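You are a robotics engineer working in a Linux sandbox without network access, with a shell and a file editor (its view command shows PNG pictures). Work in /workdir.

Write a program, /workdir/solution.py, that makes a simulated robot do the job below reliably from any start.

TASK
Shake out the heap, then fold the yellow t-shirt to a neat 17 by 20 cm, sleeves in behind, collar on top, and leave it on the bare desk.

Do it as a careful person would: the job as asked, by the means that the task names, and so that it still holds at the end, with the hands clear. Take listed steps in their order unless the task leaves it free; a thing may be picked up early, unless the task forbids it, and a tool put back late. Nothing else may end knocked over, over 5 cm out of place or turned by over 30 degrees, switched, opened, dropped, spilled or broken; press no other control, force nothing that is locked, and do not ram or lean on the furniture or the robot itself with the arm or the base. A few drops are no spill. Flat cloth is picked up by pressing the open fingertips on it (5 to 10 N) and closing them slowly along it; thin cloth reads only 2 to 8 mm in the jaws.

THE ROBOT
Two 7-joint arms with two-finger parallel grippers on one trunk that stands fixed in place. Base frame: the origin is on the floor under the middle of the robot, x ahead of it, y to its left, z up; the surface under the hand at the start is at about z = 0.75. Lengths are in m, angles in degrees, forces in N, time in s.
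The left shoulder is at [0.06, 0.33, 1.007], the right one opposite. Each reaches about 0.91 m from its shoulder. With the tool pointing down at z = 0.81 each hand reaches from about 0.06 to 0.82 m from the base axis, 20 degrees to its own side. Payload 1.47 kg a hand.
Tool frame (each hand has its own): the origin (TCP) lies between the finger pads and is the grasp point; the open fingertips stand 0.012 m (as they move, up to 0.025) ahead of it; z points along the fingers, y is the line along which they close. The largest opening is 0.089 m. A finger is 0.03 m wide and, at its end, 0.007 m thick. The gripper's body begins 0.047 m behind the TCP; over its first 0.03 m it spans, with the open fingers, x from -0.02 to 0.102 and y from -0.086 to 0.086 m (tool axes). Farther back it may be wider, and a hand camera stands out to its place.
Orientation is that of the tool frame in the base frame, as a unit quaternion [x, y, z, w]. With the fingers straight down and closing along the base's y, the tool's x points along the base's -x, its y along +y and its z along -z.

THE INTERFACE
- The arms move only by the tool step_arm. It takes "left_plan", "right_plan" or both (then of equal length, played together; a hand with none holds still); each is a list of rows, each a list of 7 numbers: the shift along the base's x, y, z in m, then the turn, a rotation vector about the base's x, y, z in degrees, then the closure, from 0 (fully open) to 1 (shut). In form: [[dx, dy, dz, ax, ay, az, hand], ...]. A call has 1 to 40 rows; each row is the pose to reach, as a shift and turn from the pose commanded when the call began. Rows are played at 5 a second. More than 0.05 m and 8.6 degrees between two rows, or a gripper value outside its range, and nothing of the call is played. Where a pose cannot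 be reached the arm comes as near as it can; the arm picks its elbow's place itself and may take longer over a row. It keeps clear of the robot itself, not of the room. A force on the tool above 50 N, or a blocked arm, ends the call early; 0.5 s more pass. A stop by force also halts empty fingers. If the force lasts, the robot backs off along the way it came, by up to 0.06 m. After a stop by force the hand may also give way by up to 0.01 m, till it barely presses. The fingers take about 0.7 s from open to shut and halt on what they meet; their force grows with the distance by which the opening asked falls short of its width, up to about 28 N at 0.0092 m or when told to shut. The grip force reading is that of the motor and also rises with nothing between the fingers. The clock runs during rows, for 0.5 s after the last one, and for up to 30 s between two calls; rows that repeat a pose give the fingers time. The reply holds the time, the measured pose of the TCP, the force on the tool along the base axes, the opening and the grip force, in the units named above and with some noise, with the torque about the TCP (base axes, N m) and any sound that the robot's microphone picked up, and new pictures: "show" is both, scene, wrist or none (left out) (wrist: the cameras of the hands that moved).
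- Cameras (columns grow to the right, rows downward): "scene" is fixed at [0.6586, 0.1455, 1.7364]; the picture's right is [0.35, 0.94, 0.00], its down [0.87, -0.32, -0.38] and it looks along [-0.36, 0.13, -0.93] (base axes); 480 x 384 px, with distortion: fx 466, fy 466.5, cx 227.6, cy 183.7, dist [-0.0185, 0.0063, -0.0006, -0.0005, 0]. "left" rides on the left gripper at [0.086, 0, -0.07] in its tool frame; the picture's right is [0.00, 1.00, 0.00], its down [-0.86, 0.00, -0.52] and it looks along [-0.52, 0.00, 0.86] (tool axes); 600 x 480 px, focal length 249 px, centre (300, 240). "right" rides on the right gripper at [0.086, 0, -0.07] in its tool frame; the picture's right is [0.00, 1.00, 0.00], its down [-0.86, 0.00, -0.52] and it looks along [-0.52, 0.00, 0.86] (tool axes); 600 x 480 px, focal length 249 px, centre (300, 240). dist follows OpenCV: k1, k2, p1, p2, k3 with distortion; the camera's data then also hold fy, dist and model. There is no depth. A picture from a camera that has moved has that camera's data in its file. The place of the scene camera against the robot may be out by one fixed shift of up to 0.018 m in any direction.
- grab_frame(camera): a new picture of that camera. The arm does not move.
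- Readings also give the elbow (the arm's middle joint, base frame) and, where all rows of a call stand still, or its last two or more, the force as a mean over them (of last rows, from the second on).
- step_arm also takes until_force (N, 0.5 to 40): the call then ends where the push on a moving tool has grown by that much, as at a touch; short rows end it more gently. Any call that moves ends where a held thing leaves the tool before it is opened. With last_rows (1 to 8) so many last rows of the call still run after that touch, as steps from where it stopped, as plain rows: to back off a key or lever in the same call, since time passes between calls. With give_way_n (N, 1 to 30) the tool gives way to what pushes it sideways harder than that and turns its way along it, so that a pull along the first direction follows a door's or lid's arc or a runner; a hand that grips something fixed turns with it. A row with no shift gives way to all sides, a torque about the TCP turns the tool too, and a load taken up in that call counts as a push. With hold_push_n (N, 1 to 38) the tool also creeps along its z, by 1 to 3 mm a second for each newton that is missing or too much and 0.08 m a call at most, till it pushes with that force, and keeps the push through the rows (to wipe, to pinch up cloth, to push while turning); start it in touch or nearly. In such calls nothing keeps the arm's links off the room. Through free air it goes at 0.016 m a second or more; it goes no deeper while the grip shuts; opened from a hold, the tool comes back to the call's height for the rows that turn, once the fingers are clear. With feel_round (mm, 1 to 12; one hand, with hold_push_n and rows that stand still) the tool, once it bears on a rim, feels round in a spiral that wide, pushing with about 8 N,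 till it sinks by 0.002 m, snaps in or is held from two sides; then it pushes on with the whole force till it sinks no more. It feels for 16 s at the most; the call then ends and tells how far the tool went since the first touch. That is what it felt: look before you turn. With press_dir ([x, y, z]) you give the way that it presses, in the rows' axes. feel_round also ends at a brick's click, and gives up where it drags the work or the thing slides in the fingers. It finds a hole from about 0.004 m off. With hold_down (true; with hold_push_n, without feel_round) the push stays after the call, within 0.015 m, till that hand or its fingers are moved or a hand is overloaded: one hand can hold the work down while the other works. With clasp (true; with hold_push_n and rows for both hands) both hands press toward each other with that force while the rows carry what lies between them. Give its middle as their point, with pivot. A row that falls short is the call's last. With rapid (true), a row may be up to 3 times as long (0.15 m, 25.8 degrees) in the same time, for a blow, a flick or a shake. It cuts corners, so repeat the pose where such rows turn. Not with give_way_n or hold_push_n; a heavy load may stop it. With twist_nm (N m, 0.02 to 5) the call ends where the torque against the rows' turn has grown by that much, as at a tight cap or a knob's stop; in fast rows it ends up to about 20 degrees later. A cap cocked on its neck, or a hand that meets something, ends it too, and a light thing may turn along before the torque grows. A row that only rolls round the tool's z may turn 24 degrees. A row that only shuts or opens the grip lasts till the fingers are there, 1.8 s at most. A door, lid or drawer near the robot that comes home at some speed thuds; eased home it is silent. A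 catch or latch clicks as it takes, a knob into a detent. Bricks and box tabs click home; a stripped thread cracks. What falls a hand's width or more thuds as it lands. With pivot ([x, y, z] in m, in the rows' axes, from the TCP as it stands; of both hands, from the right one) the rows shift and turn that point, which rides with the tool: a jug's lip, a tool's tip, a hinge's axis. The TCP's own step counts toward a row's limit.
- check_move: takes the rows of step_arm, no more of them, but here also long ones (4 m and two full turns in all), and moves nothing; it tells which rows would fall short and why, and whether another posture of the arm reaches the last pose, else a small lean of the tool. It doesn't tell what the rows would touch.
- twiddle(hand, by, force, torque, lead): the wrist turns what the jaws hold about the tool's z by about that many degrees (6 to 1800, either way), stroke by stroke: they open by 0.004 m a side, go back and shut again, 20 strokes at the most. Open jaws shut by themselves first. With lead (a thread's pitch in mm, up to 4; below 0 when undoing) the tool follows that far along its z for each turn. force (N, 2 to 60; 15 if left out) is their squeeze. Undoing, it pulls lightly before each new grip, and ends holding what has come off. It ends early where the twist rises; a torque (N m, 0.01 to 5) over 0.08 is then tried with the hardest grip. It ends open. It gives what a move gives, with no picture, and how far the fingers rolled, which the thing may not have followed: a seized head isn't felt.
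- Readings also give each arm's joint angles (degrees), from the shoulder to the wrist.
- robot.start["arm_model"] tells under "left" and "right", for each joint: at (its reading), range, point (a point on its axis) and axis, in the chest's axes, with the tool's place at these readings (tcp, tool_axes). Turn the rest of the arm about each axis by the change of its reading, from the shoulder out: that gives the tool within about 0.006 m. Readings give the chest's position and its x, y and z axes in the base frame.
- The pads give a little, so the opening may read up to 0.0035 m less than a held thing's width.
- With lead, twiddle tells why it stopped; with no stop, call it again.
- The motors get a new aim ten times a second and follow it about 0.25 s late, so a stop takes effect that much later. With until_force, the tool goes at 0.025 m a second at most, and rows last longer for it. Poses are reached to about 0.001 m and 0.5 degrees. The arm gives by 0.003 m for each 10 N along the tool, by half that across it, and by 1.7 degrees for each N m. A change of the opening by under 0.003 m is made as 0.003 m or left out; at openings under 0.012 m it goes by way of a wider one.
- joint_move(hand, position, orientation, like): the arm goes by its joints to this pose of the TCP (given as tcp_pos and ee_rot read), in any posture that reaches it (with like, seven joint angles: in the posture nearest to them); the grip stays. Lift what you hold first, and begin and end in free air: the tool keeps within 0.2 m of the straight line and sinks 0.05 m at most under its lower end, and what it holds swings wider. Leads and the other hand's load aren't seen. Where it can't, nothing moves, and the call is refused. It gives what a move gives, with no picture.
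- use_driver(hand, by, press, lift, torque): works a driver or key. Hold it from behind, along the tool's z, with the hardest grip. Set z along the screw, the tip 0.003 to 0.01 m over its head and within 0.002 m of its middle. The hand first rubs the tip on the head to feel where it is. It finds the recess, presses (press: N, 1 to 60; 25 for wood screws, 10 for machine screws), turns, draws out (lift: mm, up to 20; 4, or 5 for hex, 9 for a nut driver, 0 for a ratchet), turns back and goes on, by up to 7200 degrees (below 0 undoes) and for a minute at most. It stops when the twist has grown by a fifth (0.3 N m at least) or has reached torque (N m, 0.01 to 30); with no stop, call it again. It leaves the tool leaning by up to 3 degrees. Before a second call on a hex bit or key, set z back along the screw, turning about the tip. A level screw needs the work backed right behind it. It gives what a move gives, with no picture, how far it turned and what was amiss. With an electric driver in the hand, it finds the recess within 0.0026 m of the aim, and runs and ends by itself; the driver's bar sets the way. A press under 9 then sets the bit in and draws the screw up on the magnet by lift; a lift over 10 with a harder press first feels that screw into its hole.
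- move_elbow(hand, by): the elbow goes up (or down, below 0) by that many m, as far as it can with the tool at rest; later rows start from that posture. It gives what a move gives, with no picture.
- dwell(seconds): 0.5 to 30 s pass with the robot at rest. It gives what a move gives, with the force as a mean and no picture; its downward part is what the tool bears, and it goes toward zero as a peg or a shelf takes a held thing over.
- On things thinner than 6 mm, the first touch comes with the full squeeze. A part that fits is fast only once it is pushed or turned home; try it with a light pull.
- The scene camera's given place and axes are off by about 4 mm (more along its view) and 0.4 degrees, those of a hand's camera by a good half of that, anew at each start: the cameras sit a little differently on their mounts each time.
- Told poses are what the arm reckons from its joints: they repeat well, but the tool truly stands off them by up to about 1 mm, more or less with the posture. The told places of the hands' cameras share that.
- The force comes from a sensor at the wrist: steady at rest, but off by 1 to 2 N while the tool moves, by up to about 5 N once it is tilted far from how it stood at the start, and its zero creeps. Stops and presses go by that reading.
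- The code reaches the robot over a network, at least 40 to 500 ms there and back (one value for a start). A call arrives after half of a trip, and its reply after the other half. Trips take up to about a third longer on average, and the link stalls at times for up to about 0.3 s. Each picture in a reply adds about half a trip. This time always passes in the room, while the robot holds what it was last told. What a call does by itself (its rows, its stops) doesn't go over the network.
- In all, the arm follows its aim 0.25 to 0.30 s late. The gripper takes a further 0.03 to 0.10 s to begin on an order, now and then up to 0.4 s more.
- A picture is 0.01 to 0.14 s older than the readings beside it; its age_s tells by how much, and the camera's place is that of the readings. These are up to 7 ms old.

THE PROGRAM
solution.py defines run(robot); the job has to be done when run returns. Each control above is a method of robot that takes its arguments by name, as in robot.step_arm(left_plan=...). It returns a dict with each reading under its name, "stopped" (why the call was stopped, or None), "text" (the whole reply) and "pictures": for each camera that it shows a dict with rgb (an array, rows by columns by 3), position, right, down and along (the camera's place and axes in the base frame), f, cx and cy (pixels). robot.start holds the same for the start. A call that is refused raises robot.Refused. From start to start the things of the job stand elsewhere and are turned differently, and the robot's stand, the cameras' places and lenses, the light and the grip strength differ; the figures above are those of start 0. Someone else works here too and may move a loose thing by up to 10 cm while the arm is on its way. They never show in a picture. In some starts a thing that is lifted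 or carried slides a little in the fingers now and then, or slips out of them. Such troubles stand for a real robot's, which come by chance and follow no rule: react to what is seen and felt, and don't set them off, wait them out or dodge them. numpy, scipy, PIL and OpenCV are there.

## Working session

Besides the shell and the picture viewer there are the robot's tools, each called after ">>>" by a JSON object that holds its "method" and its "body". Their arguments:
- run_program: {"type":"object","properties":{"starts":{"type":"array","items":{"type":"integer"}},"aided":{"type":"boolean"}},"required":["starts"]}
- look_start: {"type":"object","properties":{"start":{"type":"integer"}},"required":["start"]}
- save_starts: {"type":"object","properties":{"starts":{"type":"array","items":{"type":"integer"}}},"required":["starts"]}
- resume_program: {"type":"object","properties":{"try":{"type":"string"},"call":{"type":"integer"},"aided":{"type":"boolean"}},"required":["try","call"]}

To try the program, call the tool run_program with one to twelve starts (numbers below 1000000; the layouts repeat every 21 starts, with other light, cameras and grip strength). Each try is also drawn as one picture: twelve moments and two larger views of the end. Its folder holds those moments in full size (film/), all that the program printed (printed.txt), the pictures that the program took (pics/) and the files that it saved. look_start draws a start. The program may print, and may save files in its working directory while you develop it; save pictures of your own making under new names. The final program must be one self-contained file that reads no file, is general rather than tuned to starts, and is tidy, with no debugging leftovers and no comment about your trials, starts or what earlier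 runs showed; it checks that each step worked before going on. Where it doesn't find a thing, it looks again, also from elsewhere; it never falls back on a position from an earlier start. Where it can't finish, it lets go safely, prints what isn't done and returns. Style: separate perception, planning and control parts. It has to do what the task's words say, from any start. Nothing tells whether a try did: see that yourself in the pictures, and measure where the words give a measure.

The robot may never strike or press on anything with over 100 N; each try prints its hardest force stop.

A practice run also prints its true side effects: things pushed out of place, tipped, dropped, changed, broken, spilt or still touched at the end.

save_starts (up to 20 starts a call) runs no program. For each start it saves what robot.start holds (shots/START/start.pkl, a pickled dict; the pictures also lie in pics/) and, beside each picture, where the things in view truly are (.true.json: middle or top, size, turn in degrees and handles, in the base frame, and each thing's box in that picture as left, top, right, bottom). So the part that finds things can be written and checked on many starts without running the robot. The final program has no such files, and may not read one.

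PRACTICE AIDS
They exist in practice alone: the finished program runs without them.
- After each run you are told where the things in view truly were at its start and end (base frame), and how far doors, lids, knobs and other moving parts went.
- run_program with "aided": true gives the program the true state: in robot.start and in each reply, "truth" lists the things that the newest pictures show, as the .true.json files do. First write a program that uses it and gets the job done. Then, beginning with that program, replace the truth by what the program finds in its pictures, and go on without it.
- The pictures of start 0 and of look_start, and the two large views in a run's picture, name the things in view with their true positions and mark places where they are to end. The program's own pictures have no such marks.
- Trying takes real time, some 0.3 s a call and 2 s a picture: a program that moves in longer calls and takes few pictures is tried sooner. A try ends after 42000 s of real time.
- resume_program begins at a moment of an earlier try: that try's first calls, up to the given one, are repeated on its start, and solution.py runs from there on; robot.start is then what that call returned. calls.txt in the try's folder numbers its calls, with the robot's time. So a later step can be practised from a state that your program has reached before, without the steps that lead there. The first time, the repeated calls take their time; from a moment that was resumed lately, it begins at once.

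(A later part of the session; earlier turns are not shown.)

View /workdir/dev/m1.png

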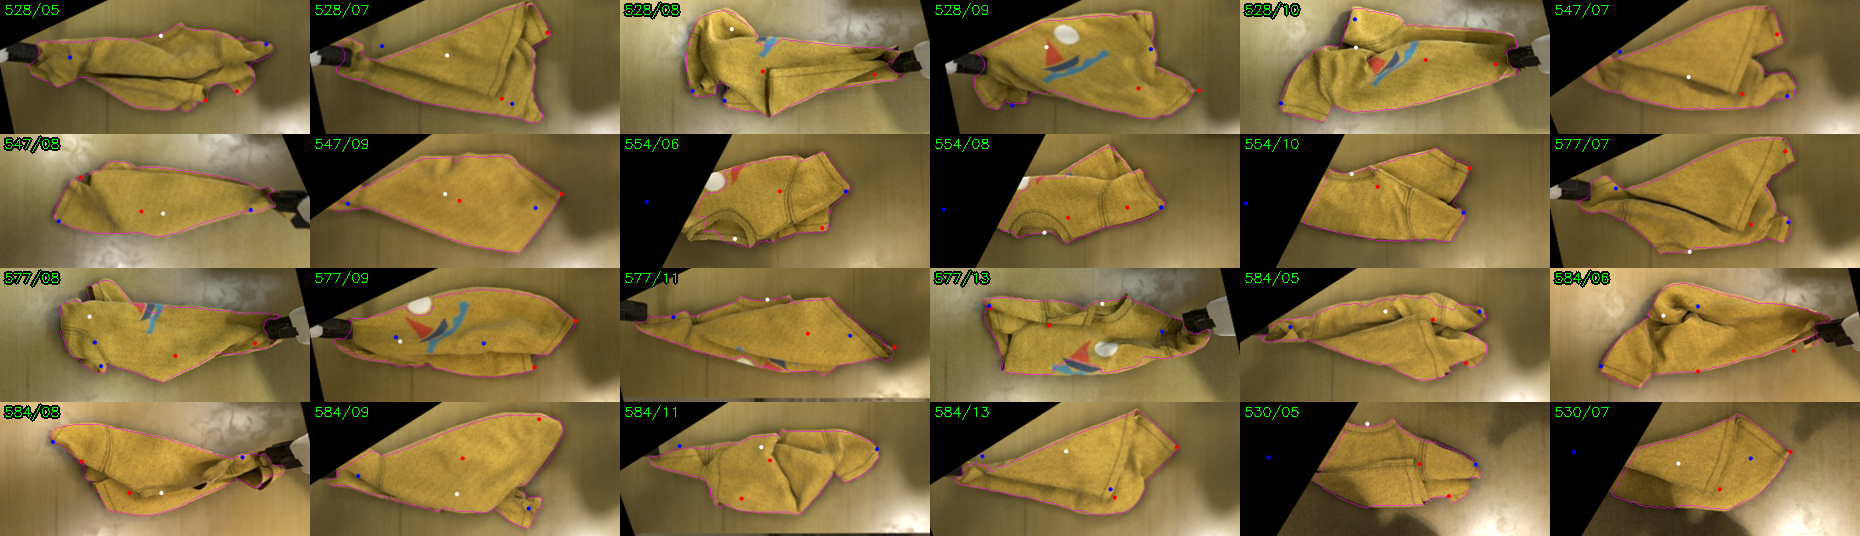

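```bash
cd /workdir; wc -l src/*.py dev/*.py; cat src/a_head.py src/b_see.py
```

```text
    46 src/a_head.py
   219 src/b_fit.py
   207 src/b_see.py
   293 src/c_plan.py
   129 src/d_ctl.py
   350 src/e_job.py
    12 dev/c1.py
    11 dev/c2.py
    69 dev/devhook.py
   145 dev/exp10.py
   110 dev/exp11.py
   106 dev/exp13.py
   145 dev/exp14.py
   140 dev/exp15.py
   110 dev/exp16.py
    14 dev/exp9.py
    46 dev/fake.py
    13 dev/grid.py
    39 dev/kin.py
   116 dev/lib0.py
    14 dev/looks.py
    15 dev/mont.py
    18 dev/rope.py
    23 dev/seg.py
    10 dev/seq.py
    15 dev/story.py
    18 dev/sum8.py
     9 dev/t_desk.py
    18 dev/t_elbow.py
    29 dev/t_fake.py
    24 dev/t_fit.py
    12 dev/t_hem.py
    22 dev/t_model.py
    11 dev/t_neck.py
     9 dev/t_plan.py
    10 dev/t_s.py
    28 dev/t_see.py
    13 dev/t_seg.py
    10 dev/tm.py
    11 dev/tr.py
     8 dev/variants.py
    24 dev/vis0.py
     6 dev/wrap.py
  2677 total
"""Shake out a heaped t-shirt and fold it on the desk, sleeves behind, collar on top."""
import contextlib
from collections import namedtuple

import cv2
import numpy as np
from scipy import ndimage, optimize
from scipy.spatial.transform import Rotation

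HANDS = ('left', 'right')
SIDE = {'left': 1, 'right': -1}
DESK_Z = 0.75
UP = np.array([0.0, 0.0, 1.0])


class Setback(Exception):
    """A step did not work; the job goes on from a new look at the desk."""


class Lost(Exception):
    """Something that the job needs is nowhere to be seen."""


def unit(v):
    v = np.asarray(v, float)
    return v / (np.linalg.norm(v) + 1e-12)


def heading(v):
    return float(np.degrees(np.arctan2(v[1], v[0])))


def direction(degrees):
    return np.array([np.cos(np.radians(degrees)), np.sin(np.radians(degrees))])


def left_of(v):
    return np.array([-v[1], v[0]])


def above(xy, height):
    return np.array([xy[0], xy[1], DESK_Z + height])


def other(hand):
    return 'right' if hand == 'left' else 'left'


# ---------------------------------------------------------------- perception

CELL = 0.002                    # the top view's grid: rows run along x, columns along y
GRID_CORNER = np.array([0.1, -0.6])
GRID_SHAPE = (500, 850)
OWN_GRIPPER = np.array([(0, 330), (110, 330), (165, 262), (215, 262), (215, 395), (385, 395), (385, 262),
                        (435, 262), (490, 330), (600, 330), (600, 480), (0, 480)])


def to_cell(xy):
    return (np.asarray(xy)[..., :2] - GRID_CORNER) / CELL


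def to_desk(cell):
    return np.asarray(cell) * CELL + GRID_CORNER


def disc(radius):
    size = 2 * int(round(radius / CELL)) + 1
    return cv2.getStructuringElement(cv2.MORPH_ELLIPSE, (size, size))


def morph(mask, operation, radius):
    return cv2.morphologyEx(mask.astype(np.uint8), operation, disc(radius)) > 0


def largest(mask):
    labels, count = ndimage.label(mask)
    return labels == 1 + np.argmax(np.bincount(labels.ravel())[1:]) if count else mask


def local_mean(values, where, radius, default):
    def blur(image):
        small = cv2.resize(image.astype(np.float32), None, fx=0.2, fy=0.2, interpolation=cv2.INTER_AREA)
        return cv2.resize(cv2.GaussianBlur(small, (0, 0), 0.2 * radius / CELL), GRID_SHAPE[::-1])
    return (blur(values * where) + 0.01 * default) / (blur(where) + 0.01)


class DistanceField:
    """Signed distance to the edge of a mask, below zero inside it."""

    def __init__(self, mask, corner):
        self.corner = np.asarray(corner)
        outside, inside = ndimage.distance_transform_edt(~mask), ndimage.distance_transform_edt(mask)
        self.field = CELL * np.where(mask, 0.5 - inside, outside - 0.5)

    @classmethod
    def of_polygon(cls, polygon, margin=0.4):
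        corner = polygon.min(0) - margin
        mask = np.zeros(((polygon.max(0) + margin - corner) / CELL).astype(int), np.uint8)
        cv2.fillPoly(mask, [np.round((polygon - corner)[:, ::-1] / CELL).astype(np.int32)], 1)
        return cls(mask > 0, corner)

    def __call__(self, points, order=1):
        cells = np.moveaxis((np.atleast_2d(points)[..., :2] - self.corner) / CELL, -1, 0)
        return ndimage.map_coordinates(self.field, cells, order=order, mode='nearest')


def pixel_of(picture, points):
    rays = points - picture['position']
    depth = np.maximum(rays @ picture['along'], 1e-3)
    return (picture['cx'] + picture['f'] * (rays @ picture['right']) / depth,
            picture['cy'] + picture['f'] * (rays @ picture['down']) / depth)


class TopView:
    """A hand camera's picture laid onto the plane of the desk, as colour ratios that shade barely changes."""

    def __init__(self, picture, height=0.003):
        cells = to_desk(np.moveaxis(np.indices(GRID_SHAPE), 0, -1))
        points = np.dstack([cells, np.full(GRID_SHAPE, DESK_Z + height)])
        columns, rows = (c.astype(np.float32) for c in pixel_of(picture, points))
        clear = np.ones(picture['rgb'].shape[:2], np.uint8)
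        cv2.fillPoly(clear, [OWN_GRIPPER], 0)
        self.seen = morph(cv2.remap(clear, columns, rows, cv2.INTER_NEAREST), cv2.MORPH_ERODE, 0.006)
        self.rgb = cv2.remap(np.ascontiguousarray(picture['rgb']), columns, rows, cv2.INTER_LINEAR)
        red, green, blue = np.log(cv2.GaussianBlur(self.rgb.astype(np.float32), (0, 0), 1.0) + 3).transpose(2, 0, 1)
        self.yellow = (red + green) / 2 - blue
        self.redness = red - green
        self.light = green
        self.camera = np.array(picture['position'])


class Cloth:
    """The shirt's outline and print in one top view."""

    def __init__(self, view, mask, printed):
        self.view, self.mask = view, mask
        self.area = mask.sum() * CELL ** 2
        self.points = to_desk(np.argwhere(mask))
        self.centre = self.points.mean(0)
        self.print_area = printed.sum() * CELL ** 2
        contour = max(cv2.findContours(mask.astype(np.uint8), cv2.RETR_EXTERNAL, cv2.CHAIN_APPROX_NONE)[0], key=len)
        self.outline = to_desk(contour[:, 0, ::-1])
        self.field = DistanceField(mask, GRID_CORNER)
        steepness = ndimage.maximum_filter(ndimage.gaussian_gradient_magnitude(view.yellow, 1.0), 3)
        self.whole = bool(view.seen[self.field.field < 0.004].all())
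        self.sharpness = float(np.median(steepness[contour[:, 0, 1], contour[:, 0, 0]]))

    def just_inside(self, xy, depth=0.018):
        """The place nearest to xy that lies so deep inside the outline."""
        ring = self.points[np.argsort(np.abs(self.field(self.points) + depth))[:len(self.outline) * 2]]
        return ring[np.argmin(np.linalg.norm(ring - xy, axis=1))]


def find_cloth(view, region=None):
    """The shirt is the large patch that is a good deal yellower than the wood round it."""
    region = view.seen if region is None else view.seen & region
    if not region.any():
        return None
    region = region & (view.light > np.percentile(view.light[region], 75) - 1.4)
    yellow = np.where(region, view.yellow, -1).astype(np.float32)
    solid = cv2.erode(cv2.GaussianBlur(yellow, (0, 0), 1.5), disc(0.012))
    peak = np.sort(solid, axis=None)[-int(0.0015 / CELL ** 2)]
    core = largest(morph(yellow > peak - 0.12, cv2.MORPH_OPEN, 0.004))
    if not core.any():
        return None
    level = np.median(yellow[core])
    distance = ndimage.distance_transform_edt(~core) * CELL
    around = yellow[region & (distance > 0.02) & (distance < 0.15) & (yellow < level - 0.15)]
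    if around.size < 500:
        return None
    wood = np.percentile(around, 75)
    if level - wood < 0.2:
        return None
    threshold = wood + 0.5 * (level - wood)
    for _ in range(4):
        plain = morph(yellow > threshold, cv2.MORPH_OPEN, 0.004)
        labels, _ = ndimage.label(morph(plain, cv2.MORPH_DILATE, 0.004))
        plain &= labels == np.bincount(labels[core]).argmax()
        if not plain.any():
            return None
        bare = region & (yellow < threshold) & ~ndimage.binary_fill_holes(morph(plain, cv2.MORPH_DILATE, 0.006))
        local_wood = local_mean(np.maximum(yellow, wood - 0.15), bare, 0.025, wood)
        threshold = local_wood + max(0.13, 0.42 * np.median((yellow - local_wood)[plain]))
    redness = np.median(view.redness[plain])
    coloured = (view.yellow < wood - 0.3) | (view.redness > redness + 0.25)
    hull = ndimage.binary_fill_holes(morph(plain, cv2.MORPH_CLOSE, 0.02))
    inked = coloured & hull & ~plain
    mask = ndimage.binary_fill_holes(morph(plain | (morph(inked, cv2.MORPH_DILATE, 0.006) & hull),
                                           cv2.MORPH_CLOSE, 0.003))
    printed = mask & ((view.redness < redness - 0.3) | (view.redness > redness + 0.25))
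    cloth = Cloth(view, largest(mask), morph(printed, cv2.MORPH_OPEN, 0.002))
    return cloth if 0.006 < cloth.area < 0.16 and cloth.sharpness > 0.04 else None


def first_edge(views, cloth, axis, sign, band):
    """Goes from the shirt along x (axis 0) or y (axis 1) to the first straight edge that runs through a band."""
    low, high = np.clip(np.round((np.array(band) - GRID_CORNER[1 - axis]) / CELL).astype(int), 0, None)
    strength = np.zeros(GRID_SHAPE[axis])
    hidden = np.moveaxis(morph(cloth.mask, cv2.MORPH_DILATE, 0.03), axis, 0)[:, low:high]
    for view in views:
        seen = np.moveaxis(morph(view.seen, cv2.MORPH_ERODE, 0.008), axis, 0)[:, low:high] & ~hidden
        change = sum(weight * np.abs(ndimage.gaussian_filter(channel, 1.5, order=(1 - axis, axis)))
                     for weight, channel in ((1, view.yellow), (1, view.redness), (0.5, view.light)))
        change = np.moveaxis(change, axis, 0)[:, low:high]
        rows = np.flatnonzero(seen.sum(1) * CELL > 0.08)
        median = np.ma.median(np.ma.array(change[rows], mask=~seen[rows]), axis=1)
        strength[rows] = np.maximum(strength[rows], median)
    ahead = np.arange(int(to_cell(cloth.centre)[axis]), GRID_SHAPE[axis] if sign > 0 else -1, sign)
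    strong = np.flatnonzero(strength[ahead] > 0.045)
    if not strong.size:
        return None
    near = ahead[strong[0]:strong[0] + 6]
    return float(GRID_CORNER[axis] + CELL * near[np.argmax(strength[near])])


class Desk:
    """The desk's edges and the wall at its end, with the distances to what stands on it and to what lies on it."""

    def __init__(self, views, cloth, near, far, left):
        self.near, self.far, self.left = near, far, left
        x, y = np.moveaxis(to_desk(np.moveaxis(np.indices(GRID_SHAPE), 0, -1)), -1, 0)
        strip = (x > near + 0.004) & (x < far - 0.004)
        self.surround = (x > near - 0.07) & (x < far + 0.02) & (y < left)
        bare, thin = np.zeros(GRID_SHAPE, bool), np.zeros(GRID_SHAPE, bool)
        for view in views:
            top = strip & (y < left - 0.004) & view.seen
            wood = top & (view.yellow > np.percentile(view.yellow[top], 60) - 0.12)
            even = top & (ndimage.gaussian_gradient_magnitude(view.yellow, 2) < 0.014)
            labels, count = ndimage.label(morph(even, cv2.MORPH_OPEN, 0.006))
            share = ndimage.mean(wood, labels, np.arange(count + 1))
            bare |= wood | ((share > 0.3)[labels] & (labels > 0))
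            pale = cv2.morphologyEx(view.yellow, cv2.MORPH_BLACKHAT, disc(0.008)) > 0.15
            thin |= pale & morph(top, cv2.MORPH_ERODE, 0.008)
        tall = morph(strip & ~bare, cv2.MORPH_OPEN, 0.03)
        tall |= tall[int(to_cell((far - 0.03, 0))[0])] & (x >= far - 0.03)
        labels, _ = ndimage.label(thin & ~morph(cloth.mask, cv2.MORPH_DILATE, 0.05), np.ones((3, 3)))
        thin = (np.bincount(labels.ravel()) > 80)[labels] & (labels > 0)
        self.clearance = DistanceField(tall | (y > left), GRID_CORNER)
        self.bareness = DistanceField(tall | thin | (y > left), GRID_CORNER)

    def inset(self, xy):
        """How far places lie inside the near and the far edge."""
        x = np.asarray(xy)[..., 0]
        return np.minimum(x - self.near, self.far - x)


def find_edges(views, cloth):
    """The desk's near, far and left edge round the shirt; None for one that is not in view."""
    x, y = cloth.centre
    near = first_edge(views, cloth, 0, -1, (y - 0.3, y + 0.1))
    far = first_edge(views, cloth, 0, 1, (y - 0.2, y + 0.1))
    left = first_edge(views, cloth, 1, 1, (near or x - 0.1, far or x + 0.25))
    return near, far, left
```

```bash
cd /workdir; cat src/b_fit.py
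```

```text
# The flat shirt in its own axes: along it from the hem toward the collar, then across it.
HALF_OUTLINE = np.array([(0, 0.146), (0.208, 0.145), (0.197, 0.184), (0.27, 0.232), (0.338, 0.125),
                         (0.378, 0.046), (0.366, 0.02)])
OUTLINE = np.vstack([HALF_OUTLINE, HALF_OUTLINE[::-1] * (1, -1)])
SHIRT_MIDDLE = np.array([0.19, 0.0])
HEM = HALF_OUTLINE[0, 1]


def resample(polygon, count):
    closed = np.vstack([polygon, polygon[:1]])
    along = np.r_[0, np.cumsum(np.linalg.norm(np.diff(closed, axis=0), axis=1))]
    stations = np.linspace(0, along[-1], count, endpoint=False)
    return np.column_stack([np.interp(stations, along, closed[:, i]) for i in (0, 1)])


SHIRT_FIELD = DistanceField.of_polygon(OUTLINE)
SHIRT_RIM = resample(OUTLINE, 90)


class Lie:
    """How the shirt lies: place and heading of its main part, and at most one crease over which the rest is turned."""

    def __init__(self, numbers):
        self.numbers = np.asarray(numbers, float)
        self.middle = self.numbers[:2]
        self.along = direction(np.degrees(self.numbers[2]))
        self.across = left_of(self.along)
        self.creased = len(numbers) > 3
        if self.creased:
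            self.normal, self.offset = direction(np.degrees(self.numbers[3])), self.numbers[4]
        self.error = np.inf

    @classmethod
    def with_hem_at(cls, xy, degrees):
        """A flat lie from the middle of its hem and the heading of its collar."""
        return cls([*(xy + SHIRT_MIDDLE[0] * direction(degrees)), np.radians(degrees)])

    def beyond(self, xy):
        """How far a place on the desk lies past the crease."""
        return xy @ self.normal - self.offset if self.creased else np.full(np.shape(xy)[:-1], -np.inf)

    def mirrored(self, xy):
        return xy - 2 * self.beyond(xy)[..., None] * self.normal

    def spread(self, own):
        """Where a point of the shirt would lie with the crease opened."""
        return self.middle + (np.asarray(own) - SHIRT_MIDDLE) @ np.array([self.along, self.across])

    def place(self, own):
        xy = self.spread(own)
        return np.where(self.beyond(xy)[..., None] > 0, self.mirrored(xy), xy) if self.creased else xy

    def own(self, xy):
        return (xy - self.middle) @ np.array([self.along, self.across]).T + SHIRT_MIDDLE

    def layers(self, xy):
        """Signed distances from a place on the desk to the main part and to the turned part."""
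        main = SHIRT_FIELD(self.own(xy))
        return main, SHIRT_FIELD(self.own(self.mirrored(xy))) if self.creased else np.full(main.shape, np.inf)

    def misfit(self, rim, field):
        return np.r_[np.maximum(self.beyond(rim), np.minimum(*self.layers(rim))),
                     np.maximum(0, field(self.place(SHIRT_RIM)))]


def rated(fit):
    lie = Lie(fit.x)
    lie.error = float(np.sqrt(np.mean(fit.fun ** 2)))
    return lie


def first_guesses(cloth, rim, crease, count):
    """The best few places and headings of the shirt on a coarse grid, for one crease or none."""
    steps = np.arange(-0.16, 0.161, 0.02)
    middles = cloth.centre + np.stack(np.meshgrid(steps, steps), -1).reshape(-1, 2)
    sides = [rim[::2]]
    if crease:
        turned = Lie([0, 0, 0, *crease])
        middles = middles[turned.beyond(middles) < 0.01]
        sides = [rim[turned.beyond(rim) < -0.015][::2]]
        sides.append(turned.mirrored(sides[0]))
    guesses = []
    for angle in np.radians(np.arange(0, 360, 10)):
        lie = Lie([0, 0, angle])
        gaps = np.min([SHIRT_FIELD(lie.own(side - middles[:, None]), order=0) for side in sides], axis=0)
        costs = np.minimum(np.abs(gaps), 0.04).mean(1)
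        guesses.append((costs.min(), [*middles[costs.argmin()], angle, *crease]))
    return [numbers for _, numbers in sorted(guesses)[:count]]


def fit_lie(cloth, creased):
    """The lie of a flat or of a once creased shirt whose outline is nearest to the one seen."""
    rim = resample(cloth.outline, 110)
    creases = [()]
    if creased:
        hull = cv2.approxPolyDP(cv2.convexHull(rim.astype(np.float32)), 0.012, True)[:, 0].astype(float)
        sides = sorted(zip(hull, np.roll(hull, -1, 0)), key=lambda side: -np.linalg.norm(side[1] - side[0]))[:4]
        normals = [left_of(unit(b - a)) * np.sign(left_of(b - a) @ (a - cloth.centre)) for a, b in sides]
        creases = [(np.radians(heading(n)), (rim @ n).max() - 0.004) for n in normals]
    fits = [optimize.least_squares(lambda numbers: Lie(numbers).misfit(rim, cloth.field), guess, loss='cauchy',
                                   f_scale=0.01, x_scale=[1, 1, 5, 5, 1][:len(guess)], max_nfev=25)
            for crease in creases for guess in first_guesses(cloth, rim, crease, 6)]
    return rated(min(fits, key=lambda fit: fit.cost))


def fit_template(cloth, template, guesses):
    """The lie near one of the guesses that brings points of the shirt's edge nearest to the outline seen."""
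    fits = [optimize.least_squares(lambda numbers: cloth.field(Lie(numbers).spread(template)), guess, loss='soft_l1',
                                   f_scale=0.004, x_scale=[1, 1, 5]) for guess in guesses]
    return rated(min(fits, key=lambda fit: fit.cost))


def fit_hem(cloth):
    """The lie whose hem and lower sides fit the outline, whatever the rest of the shirt does."""
    side = np.linspace((0.015, HEM), (0.16, HEM), 12)
    template = np.vstack([side, side * (1, -1), np.linspace((0, 0.015 - HEM), (0, HEM - 0.015), 16)])
    guesses = []
    for angle in np.radians(np.arange(0, 360, 5)):
        lie = Lie([0, 0, angle])
        along, across = lie.own(cloth.outline).T
        lower = across[along < along.min() + 0.1]
        guess = [*lie.spread((along.min() + 0.004 + SHIRT_MIDDLE[0], (lower.min() + lower.max()) / 2)), angle]
        guesses.append((np.abs(cloth.field(Lie(guess).spread(template))).mean(), guess))
    return fit_template(cloth, template, [guess for _, guess in sorted(guesses)[:6]])


def seam_contrast(cloth, lie, centre, radii, sweep):
    """How much darker than its sides the best matching arc near a seam of the collar is."""
    angles = np.radians(np.linspace(-sweep, sweep, 31))
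    normals = np.column_stack([-np.cos(angles), np.sin(angles)])
    steps = np.arange(-0.012, 0.0121, 0.001)
    arcs = (centre, 0) + normals * radii + np.stack(np.meshgrid(steps, steps), -1).reshape(-1, 1, 2)
    outer, seam, inner = (ndimage.map_coordinates(
        cloth.view.light, np.moveaxis(to_cell(lie.place(arcs + aside * normals)), -1, 0), order=1)
        for aside in (0.005, 0, -0.005))
    return float(np.percentile(np.minimum(outer, inner) - seam, 30, axis=1).max())


def front_up(cloth, lie):
    """Whether the main part lies front up, told by the deep neckline of the front; None if no neckline shows."""
    turned = bool(lie.beyond(lie.spread((0.345, 0))) > 0)
    deep = seam_contrast(cloth, lie, 0.378, (0.065, 0.056), 55)
    if deep > 0.025:
        return not turned
    if deep < 0.01 and seam_contrast(cloth, lie, 0.378, (0.026, 0.06), 35) > 0.03:
        return turned
    return None


def outermost(cloth, lie, side, band):
    """(along, across) of the outline's point that lies farthest to one side within a band along the shirt."""
    own = lie.own(cloth.outline) * (1, side)
    own = own[(own[:, 0] > band[0]) & (own[:, 0] < band[1])]
    if not len(own):
        raise Setback('the shirt does not lie as expected')
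    return own[own[:, 1].argmax()]


def topmost(cloth, lie, across):
    """How far the cloth reaches toward the collar on a line along the shirt."""
    own = lie.own(cloth.outline)
    return own[np.abs(own[:, 1] - across) < 0.008, 0].max(initial=0)


def follow(before, lie, side, cloth):
    """The lie after one side was worked on, from the part of the outline that was left alone."""
    own = lie.own(resample(before.outline, 160))
    guesses = [lie.numbers, lie.numbers + (*(cloth.centre - before.centre), 0)]
    return fit_template(cloth, own[side * own[:, 1] < 0.04], guesses)


def centred(cloth, lie):
    """The lie on the middle line of a shirt whose sides are folded in."""
    for _ in range(2):
        own = lie.own(cloth.points)
        stations = np.linspace(own[:, 0].min() + 0.04, own[:, 0].max() - 0.06, 14)
        middles = [(cut.min() + cut.max()) / 2 for cut in (own[np.abs(own[:, 0] - s) < 0.005, 1] for s in stations)]
        slope, offset = np.polyfit(stations, middles, 1)
        hem = np.percentile(own[np.abs(own[:, 1] - offset) < 0.05, 0], 0.5)
        lie = Lie.with_hem_at(lie.spread((hem, offset + slope * hem)), heading(lie.along + slope * lie.across))
    return lie


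class Sheet:
    """What a look at the shirt tells before the folding begins."""

    def __init__(self, cloth):
        self.cloth, self.lie, self.hem, self.front_up = cloth, None, None, None
        if cloth.area < 0.05:
            return
        lie = min((fit_lie(cloth, creased) for creased in (False, True)), key=lambda fit: fit.error)
        hem = fit_hem(cloth)
        self.front_up = front_up(cloth, lie)
        if lie.error < (0.0085 if self.front_up is None else 0.015):
            self.lie = lie
        if hem.error < 0.0045:
            self.hem = hem

    def hem_front_up(self):
        """Whether the part at the free hem lies front up."""
        if self.lie is None or self.front_up is None:
            return self.cloth.print_area > 0.0002
        return self.front_up != bool(self.lie.beyond(self.lie.spread((0.02, 0))) > 0)

    def lies_open(self):
        sleeves = min(outermost(self.cloth, self.hem, side, (0, 0.4))[1] for side in (-1, 1))
        return self.cloth.area > 0.103 and sleeves > 0.205 and topmost(self.cloth, self.hem, 0) > 0.335


class Package:
    """The measures of the folded shirt."""

    def __init__(self, cloth, lie):
        _, sizes, angle = cv2.minAreaRect(cloth.outline.astype(np.float32))
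        self.length, self.width = sizes if abs(direction(angle) @ lie.along) > 0.707 else sizes[::-1]
        self.fullness = cloth.area / (self.length * self.width)
        self.front_up = cloth.print_area > 0.0005
```

```bash
cd /workdir; cat src/c_plan.py
```

```text
# ---------------------------------------------------------------- planning

FINGER = 0.024          # fingertips ahead of the TCP while the jaws are half shut
SHOULDER = {hand: np.array([0.06, 0.33 * SIDE[hand], 1.007]) for hand in HANDS}
UPPER_ARM, FOREARM, WRIST_OFFSET, TOOL_LENGTH = 0.298, 0.351, 0.076, 0.247
HAND_HULL = np.array([(x, y, z) for xs, half, z in (((-0.015, 0.015), 0.03, FINGER), ((-0.02, 0.102), 0.086, -0.047),
                                                    ((-0.05, 0.05), 0.05, -0.14), ((-0.06, 0.06), 0.06, -0.25))
                      for x in xs for y in (-half, 0, half)])
CAMERA = np.array([0.086, 0, -0.07])
THINGS_HEIGHT = 0.18    # what stands on the desk is taken to be this tall

SLEEVE_HOLD = np.array([0.29, 0.17])
HEM_HOLD = np.array([0.012, 0.125])
SIDE_HINGE = 0.091      # from the shirt's middle line to its side folds
CROSS_HINGE = 0.196     # from the hem to the last fold
HOOK = 0.016            # cloth that a pinch takes up
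COLLAR_HOLD = 0.065


class Pose(namedtuple('Pose', 'tip yaw tilt roll', defaults=[0.0])):
    """Fingertip place; the hand's camera faces yaw, its fingers lean that way by tilt and to the left by roll."""

    @property
    def rotation(self):
        return Rotation.from_euler('xyz', [180 + self.roll, -self.tilt, self.yaw], degrees=True)

    @property
    def tcp(self):
        return self.tip - self.rotation.apply([0, 0, FINGER])

    @property
    def height(self):
        return self.tip[2] - DESK_Z

    def shifted(self, by):
        return self._replace(tip=self.tip + by)

    def toward(self, goal, share):
        return Pose(*(a + (b - a) * share for a, b in zip(self, goal)))


def outward(hand, tip):
    return heading(tip[:2] - SHOULDER[hand][:2])


class Reach:
    """Chooses poses that leave an arm neither stretched nor cramped, with its elbow clear of the wall."""

    def __init__(self, wall):
        self.wall = wall

    def ease(self, hand, tip, yaw, tilts):
        """How far the arm is from the nearest of these limits, for each of several tilts."""
        lean = np.radians(np.atleast_1d(tilts))[:, None]
        fingers = np.sin(lean) * np.r_[direction(yaw), 0] - np.cos(lean) * UP
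        wrist = tip - (FINGER + TOOL_LENGTH) * fingers - SHOULDER[hand]
        aside = wrist - (wrist * fingers).sum(1, keepdims=True) * fingers
        wrist -= WRIST_OFFSET * aside / np.maximum(np.linalg.norm(aside, axis=1, keepdims=True), WRIST_OFFSET)
        length, level = np.linalg.norm(wrist, axis=1), np.hypot(wrist[:, 0], wrist[:, 1]) + 1e-6
        bend = np.arccos(np.clip((UPPER_ARM ** 2 + length ** 2 - FOREARM ** 2) / (2 * UPPER_ARM * length), -1, 1))
        elbow = SHOULDER[hand][1] + UPPER_ARM * np.cos(np.arctan2(wrist[:, 2], level) + bend) * wrist[:, 1] / level
        return np.min([UPPER_ARM + FOREARM - length, length - 0.175, level - 0.1, self.wall - 0.1 - elbow], axis=0)

    def pose(self, hand, tip, yaw=None, tilt=0, least=-25):
        """The pose at a fingertip place whose lean is nearest to tilt."""
        yaw = outward(hand, tip) if yaw is None else yaw
        tilts = np.arange(least, min(85, 50 + 150 * max(0, tip[2] - DESK_Z)) + 1, 2.5)
        strain = np.maximum(0, 0.035 - self.ease(hand, tip, yaw, tilts))
        return Pose(np.asarray(tip, float), yaw, tilts[np.argmin(strain + 2e-4 * np.abs(tilts - tilt))])

    def toward(self, hand, tip):
        """The pose at a fingertip place in free air, or as near to it as the arm comes with ease."""
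        for _ in range(20):
            pose = self.pose(hand, tip)
            if self.ease(hand, tip, pose.yaw, pose.tilt)[0] > 0.03 or np.linalg.norm(tip - SHOULDER[hand]) < 0.7:
                break
            tip = tip - 0.015 * np.r_[direction(pose.yaw), 0]
        return pose

    def look(self, hand, xy, height):
        """Aims the hand's camera at a place, with the fingers outside the picture of it."""
        yaw, choices = 0 if hand == 'left' else outward(hand, xy), []
        for rank, tilt in enumerate((20, 10, 30, 0, 40, -10)):
            ahead, _, up = Pose(np.zeros(3), 0, tilt).rotation.apply(CAMERA - (0, 0, FINGER))
            x, y = xy + ((height + up) * np.tan(np.radians(13 - tilt)) - ahead) * direction(yaw)
            tip = above((x, min(y, self.wall - 0.16)), height)
            choices.append((min(self.ease(hand, tip, yaw, tilt)[0], 0.035), -rank, Pose(tip, yaw, tilt)))
        return max(choices)[2]

    def both(self, tips):
        """Poses for two hands side by side, turned so little toward each other that their cameras stay apart."""
        yaws = {hand: outward(hand, tip) for hand, tip in tips.items()}
        room = 30 + 500 * max(0, np.linalg.norm(tips['left'] - tips['right']) - 0.22)
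        excess = max(0, yaws['right'] - yaws['left'] - room)
        spare = {hand: np.clip(0.86 - np.linalg.norm((tip - SHOULDER[hand])[:2]), 0.01, 0.3) ** 2
                 for hand, tip in tips.items()}
        return {hand: self.pose(hand, tip, yaws[hand] + SIDE[hand] * excess * spare[hand] / sum(spare.values()))
                for hand, tip in tips.items()}

    def pair(self, lie, along, height, span):
        """Both hands on a line across a lie whose collar is toward the robot."""
        return self.both({hand: above(lie.spread((along, -SIDE[hand] * span / 2)), height) for hand in HANDS})


def on_corner(pose):
    """Moves a leaning pose so that the lower corner of the fingers is what comes down on its place."""
    lean, half_width = np.radians(pose.tilt), 0.013 * np.clip(pose.tilt / 15, -1, 1)
    return pose.shifted(np.r_[half_width * np.cos(lean) * direction(pose.yaw), half_width * np.sin(lean)])


def arc(start, end, landing):
    """Fingertip places that turn an edge of the cloth over, keeping it just short of taut."""
    length = np.linalg.norm(end - start[:2])
    return [above(start[:2] + (end - start[:2]) * (1 - np.cos(np.pi * s)) / 2,
                  (start[2] - DESK_Z) * (1 - s) + landing * s + 0.45 * length * np.sin(np.pi * s))
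            for s in np.linspace(0, 1, 9)[1:]]


def jutting_corners(cloth):
    """Pinch places just inside the corners that jut out of the cloth, with the share of cloth round each."""
    kernel = disc(0.045).astype(np.float32)
    share = cv2.filter2D(cloth.mask.astype(np.float32), -1, kernel / kernel.sum())
    shares = share[tuple(np.round(to_cell(cloth.outline)).astype(int).T)]
    corners = []
    for i in np.argsort(shares):
        if all(np.linalg.norm(cloth.outline[i] - tip) > 0.05 for tip, _ in corners) and len(corners) < 8:
            corners.append((cloth.outline[i], shares[i]))
    return [(inside_of(cloth, tip), share) for tip, share in corners]


def inside_of(cloth, tip, depth=0.02):
    near = cloth.points[np.linalg.norm(cloth.points - tip, axis=1) < 0.04]
    return tip + depth * unit(near.mean(0) - tip)


def side_for(hand, is_front_up):
    """The side of a lie that a hand has to hold if the shirt is to be laid down on its front."""
    return SIDE[hand] if is_front_up else -SIDE[hand]


class Planner(Reach):
    """Places and tracks for each step that suit the arms and keep clear of what is on the desk."""

    def __init__(self, desk):
        super().__init__(desk.left)
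        self.desk = desk
        self.lanes = np.arange(desk.left - 0.8, desk.left - 0.25, 0.02)
        self.trail_middle = {hand: self._trail_middle(hand) for hand in HANDS}
        self.sheet_end = self._sheet_end()
        self.spot = self._spot()
        end = max(desk.near + 0.08 + 0.2 * abs(self.spot.along[1]), 0.32)
        hem = self.spot.spread((0, 0))
        self.sleeves_end = Lie.with_hem_at(hem + self.spot.along * (end - hem[0]) / self.spot.along[0],
                                           heading(self.spot.along))

    def margin(self, *waypoints):
        """The least that the hands have to spare in reach and in room; below zero the poses will not do."""
        least = np.inf
        for hand, pose in (item for waypoint in waypoints for item in waypoint.items()):
            hull = pose.tip + pose.rotation.apply(HAND_HULL - (0, 0, FINGER))
            room = np.where(hull[:, 2] < DESK_Z + THINGS_HEIGHT, self.desk.clearance(hull), self.wall - hull[:, 1])
            least = min(least, self.ease(hand, pose.tip, pose.yaw, pose.tilt)[0] - 0.02, room.min() - 0.02)
        return least

    def _worth(self, waypoints, cloth):
        return min(self.margin(*waypoints), self.desk.clearance(np.array(cloth)).min() - 0.02)

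    def _middle_best(self, choices, worth):
        """Of the choices that are about as good as the best, the middle one."""
        values = np.array([min(worth(choice), 0.015) for choice in choices])
        good = np.flatnonzero(values > values.max() - 0.002)
        return choices[good[len(good) // 2]]

    def park(self, hand):
        y = min(0.6, self.wall - 0.19) if hand == 'left' else -0.36
        return Pose(np.array([0.35, y, DESK_Z + 0.33]), 0, 10)

    def touching(self, hand, xy, yaw=None, tilt=0, least=-25):
        return {hand: on_corner(self.pose(hand, above(xy, 0.002), yaw, tilt, least))}

    def touching_both(self, places):
        poses = self.both({hand: above(xy, 0.002) for hand, xy in places.items()})
        return {hand: on_corner(pose) for hand, pose in poses.items()}

    def first_hold(self, choices, tried):
        """The best of (hand, place, cost) for picking the shirt up by one corner."""
        def cost(choice):
            hand, xy, own_cost = choice
            return (own_cost + 15 * max(0, 0.01 - self.margin(self.touching(hand, xy)))
                    + 15 * max(0, 0.012 - self.desk.inset(xy)) + 0.05 * (hand == 'right')
                    + 0.2 * sum(np.linalg.norm(xy - place) < 0.03 for place in tried))
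        return min(choices, key=cost)[:2]

    def trail(self, hand, middle=None):
        """Lowers the hanging shirt along the desk, its free end toward the other hand."""
        middle = self.trail_middle[hand] if middle is None else middle
        return [{hand: self.toward(hand, above(middle + (0, SIDE[hand] * aside), height))}
                for aside, height in ((-0.17, 0.50), (-0.13, 0.42), (0.17, 0.12), (0.25, 0.06))]

    def _trail_middle(self, hand):
        def worth(middle):
            free_end = [self.touching(other(hand), middle + (ahead, -0.13 * SIDE[hand])) for ahead in (-0.06, 0.06)]
            return self._worth(self.trail(hand, middle) + free_end,
                               [middle + (ahead, aside) for ahead in (-0.09, 0.09) for aside in (-0.22, 0, 0.22)])
        return self._middle_best([np.array([self.desk.near + 0.16, y]) for y in self.lanes], worth)

    def laying(self, end, length, span):
        """Lays a hanging sheet down while both hands come toward the robot, to the hem line of the lie end."""
        return [self.pair(end, -back, height, span) for back, height in
                ((length + 0.03, length + 0.04), (length - 0.02, length - 0.05), (0.06, 0.04), (0, 0.012))]

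    def _sheet_end(self):
        def worth(end):
            far_sleeve = [self.touching(hand, end.spread((-0.21, -0.08 * SIDE[hand]))) for hand in HANDS]
            return self._worth(self.laying(end, 0.26, 0.44) + far_sleeve,
                               [end.spread((-back, side * aside)) for side in (-1, 1)
                                for back, aside in ((0.1, 0.2), (0.24, 0.13))])
        return self._middle_best([Lie.with_hem_at((self.desk.near + 0.065, y), 180) for y in self.lanes], worth)

    def drawing_out(self, spot):
        """Lays the shirt down by its hem while both hands go away from the robot."""
        return [self.pair(spot, along, height, 2 * HEM_HOLD[1] + 0.005)
                for along, height in ((0.192, 0.19), (0.072, 0.05), (HEM_HOLD[0], 0.012))]

    def tipping(self, hem, length):
        """Lifts the hem past the upright, so that a flap of the collar falls open, and stands it up again."""
        crease = min(length, 0.27)
        aside = np.clip(hem.own(self.spot.spread((crease, 0)))[1], -0.08, 0.08)
        lane = Lie.with_hem_at(hem.spread((0, aside)), heading(hem.along))
        stations = [(-0.14, 0.21), (0, 0.26)] + 3 * [(0.09, 0.235)] + [(0, 0.265)]
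        return [self.pair(lane, crease + past, height, 2 * HEM_HOLD[1] + 0.005) for past, height in stations]

    def _spot(self):
        """Where the open shirt is to lie: within reach for all folds, its collar as little over the edge as can be."""
        def worth(spot):
            hem = spot.spread(np.linspace((0, -HEM), (0, HEM), 15))
            room = min(self.desk.clearance(spot.spread(OUTLINE)).min() - 0.02, self.desk.bareness(hem).min() - 0.005)
            if room < -0.02:
                return 5 * room
            folds = [self.side_fold(spot, side, *edge)[0] for side in (-1, 1)
                     for edge in (((0.02, 0.138), (0.02, 0.025)), ((0.25, 0.215), (0.25, -0.02)))]
            collar = [self.collar_hold(spot, hand, along + (spot.spread((0.37, 0))[0] - self.desk.near))
                      for hand in HANDS for along in (0.34, 0.14)]
            spare = min(room, self.margin(self.drawing_out(spot)[-1], *collar), *folds)
            overhang = max(0, 0.005 - self.desk.inset(spot.spread(OUTLINE)).min())
            return min(spare, 0.01) + 0.05 * min(spare, 0.04) - 0.2 * overhang - 0.04 * abs(spot.along[1])

        def spot_at(numbers):
            return Lie.with_hem_at(numbers[:2], 180 + 300 * numbers[2])
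        first = max(((self.desk.near + 0.37, y, 0) for y in self.lanes), key=lambda n: worth(spot_at(n)))
        simplex = first + np.vstack([np.zeros(3), np.diag([-0.03, 0.03, -0.03])])
        return spot_at(optimize.minimize(lambda n: -worth(spot_at(n)), first, method='Nelder-Mead',
                                         options={'initial_simplex': simplex, 'maxfev': 120}).x)

    def side_fold(self, lie, side, start, end):
        """(margin, hand, yaw) for carrying an edge across the shirt, the jaws closing along the way they go."""
        places = [lie.spread(np.multiply(own, (1, side))) for own in (start, end)]
        square, choices = heading(-lie.along), []
        for hand, skew in ((hand, skew) for skew in (0, 15, 30) for hand in HANDS):
            yaw = square + np.clip(outward(hand, places[0]) - square, -skew, skew)
            choices.append((self.margin(*(self.touching(hand, xy, yaw) for xy in places)), hand, yaw))
            if choices[-1][0] > 0.012:
                break
        return max(choices)

    def carry(self, hand, tips, yaw, tilt, least=-25):
        return [{hand: self.pose(hand, tip, yaw, tilt, least)} for tip in tips]

    def collar_hold(self, lie, hand, along):
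        """One of two hands that lean away from each other, with their jaws along the narrow shirt."""
        yaw = heading(-lie.along) - 90 * SIDE[hand]
        return self.touching(hand, lie.spread((along, -SIDE[hand] * COLLAR_HOLD)), yaw, 35, 32.5)

    def cross_fold(self, lie, tops):
        """(pinch poses, track) that draw the shirt within easy reach and turn its collar end onto the hem."""
        def plan(draw):
            poses, tracks = {}, []
            for hand in HANDS:
                poses.update(self.collar_hold(lie, hand, tops[hand] - 0.01))
                start = poses[hand].tip + np.r_[draw * lie.along, 0.006 + min(0.025, draw)]
                end = start[:2] - lie.along * (2 * (tops[hand] - CROSS_HINGE) - 0.01 - HOOK)
                tips = [poses[hand].tip + 0.012 * UP, start, *arc(start, end, 0.035)]
                tracks.append(self.carry(hand, tips, poses[hand].yaw, poses[hand].tilt, 32.5))
            return poses, [{**left, **right} for left, right in zip(*tracks)]

        def worth(draw):
            corners = lie.spread([(draw + along, across) for along in (0, 0.21) for across in (-0.09, 0, 0.09)])
            track = plan(draw)[1]
            return min(self.margin(track[1], track[-1]), self.desk.inset(corners).min() - 0.015,
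                       self.desk.bareness(corners).min() - 0.02, 0.012) - 0.01 * draw
        return plan(max(np.arange(0.02, 0.22, 0.01), key=worth))
```

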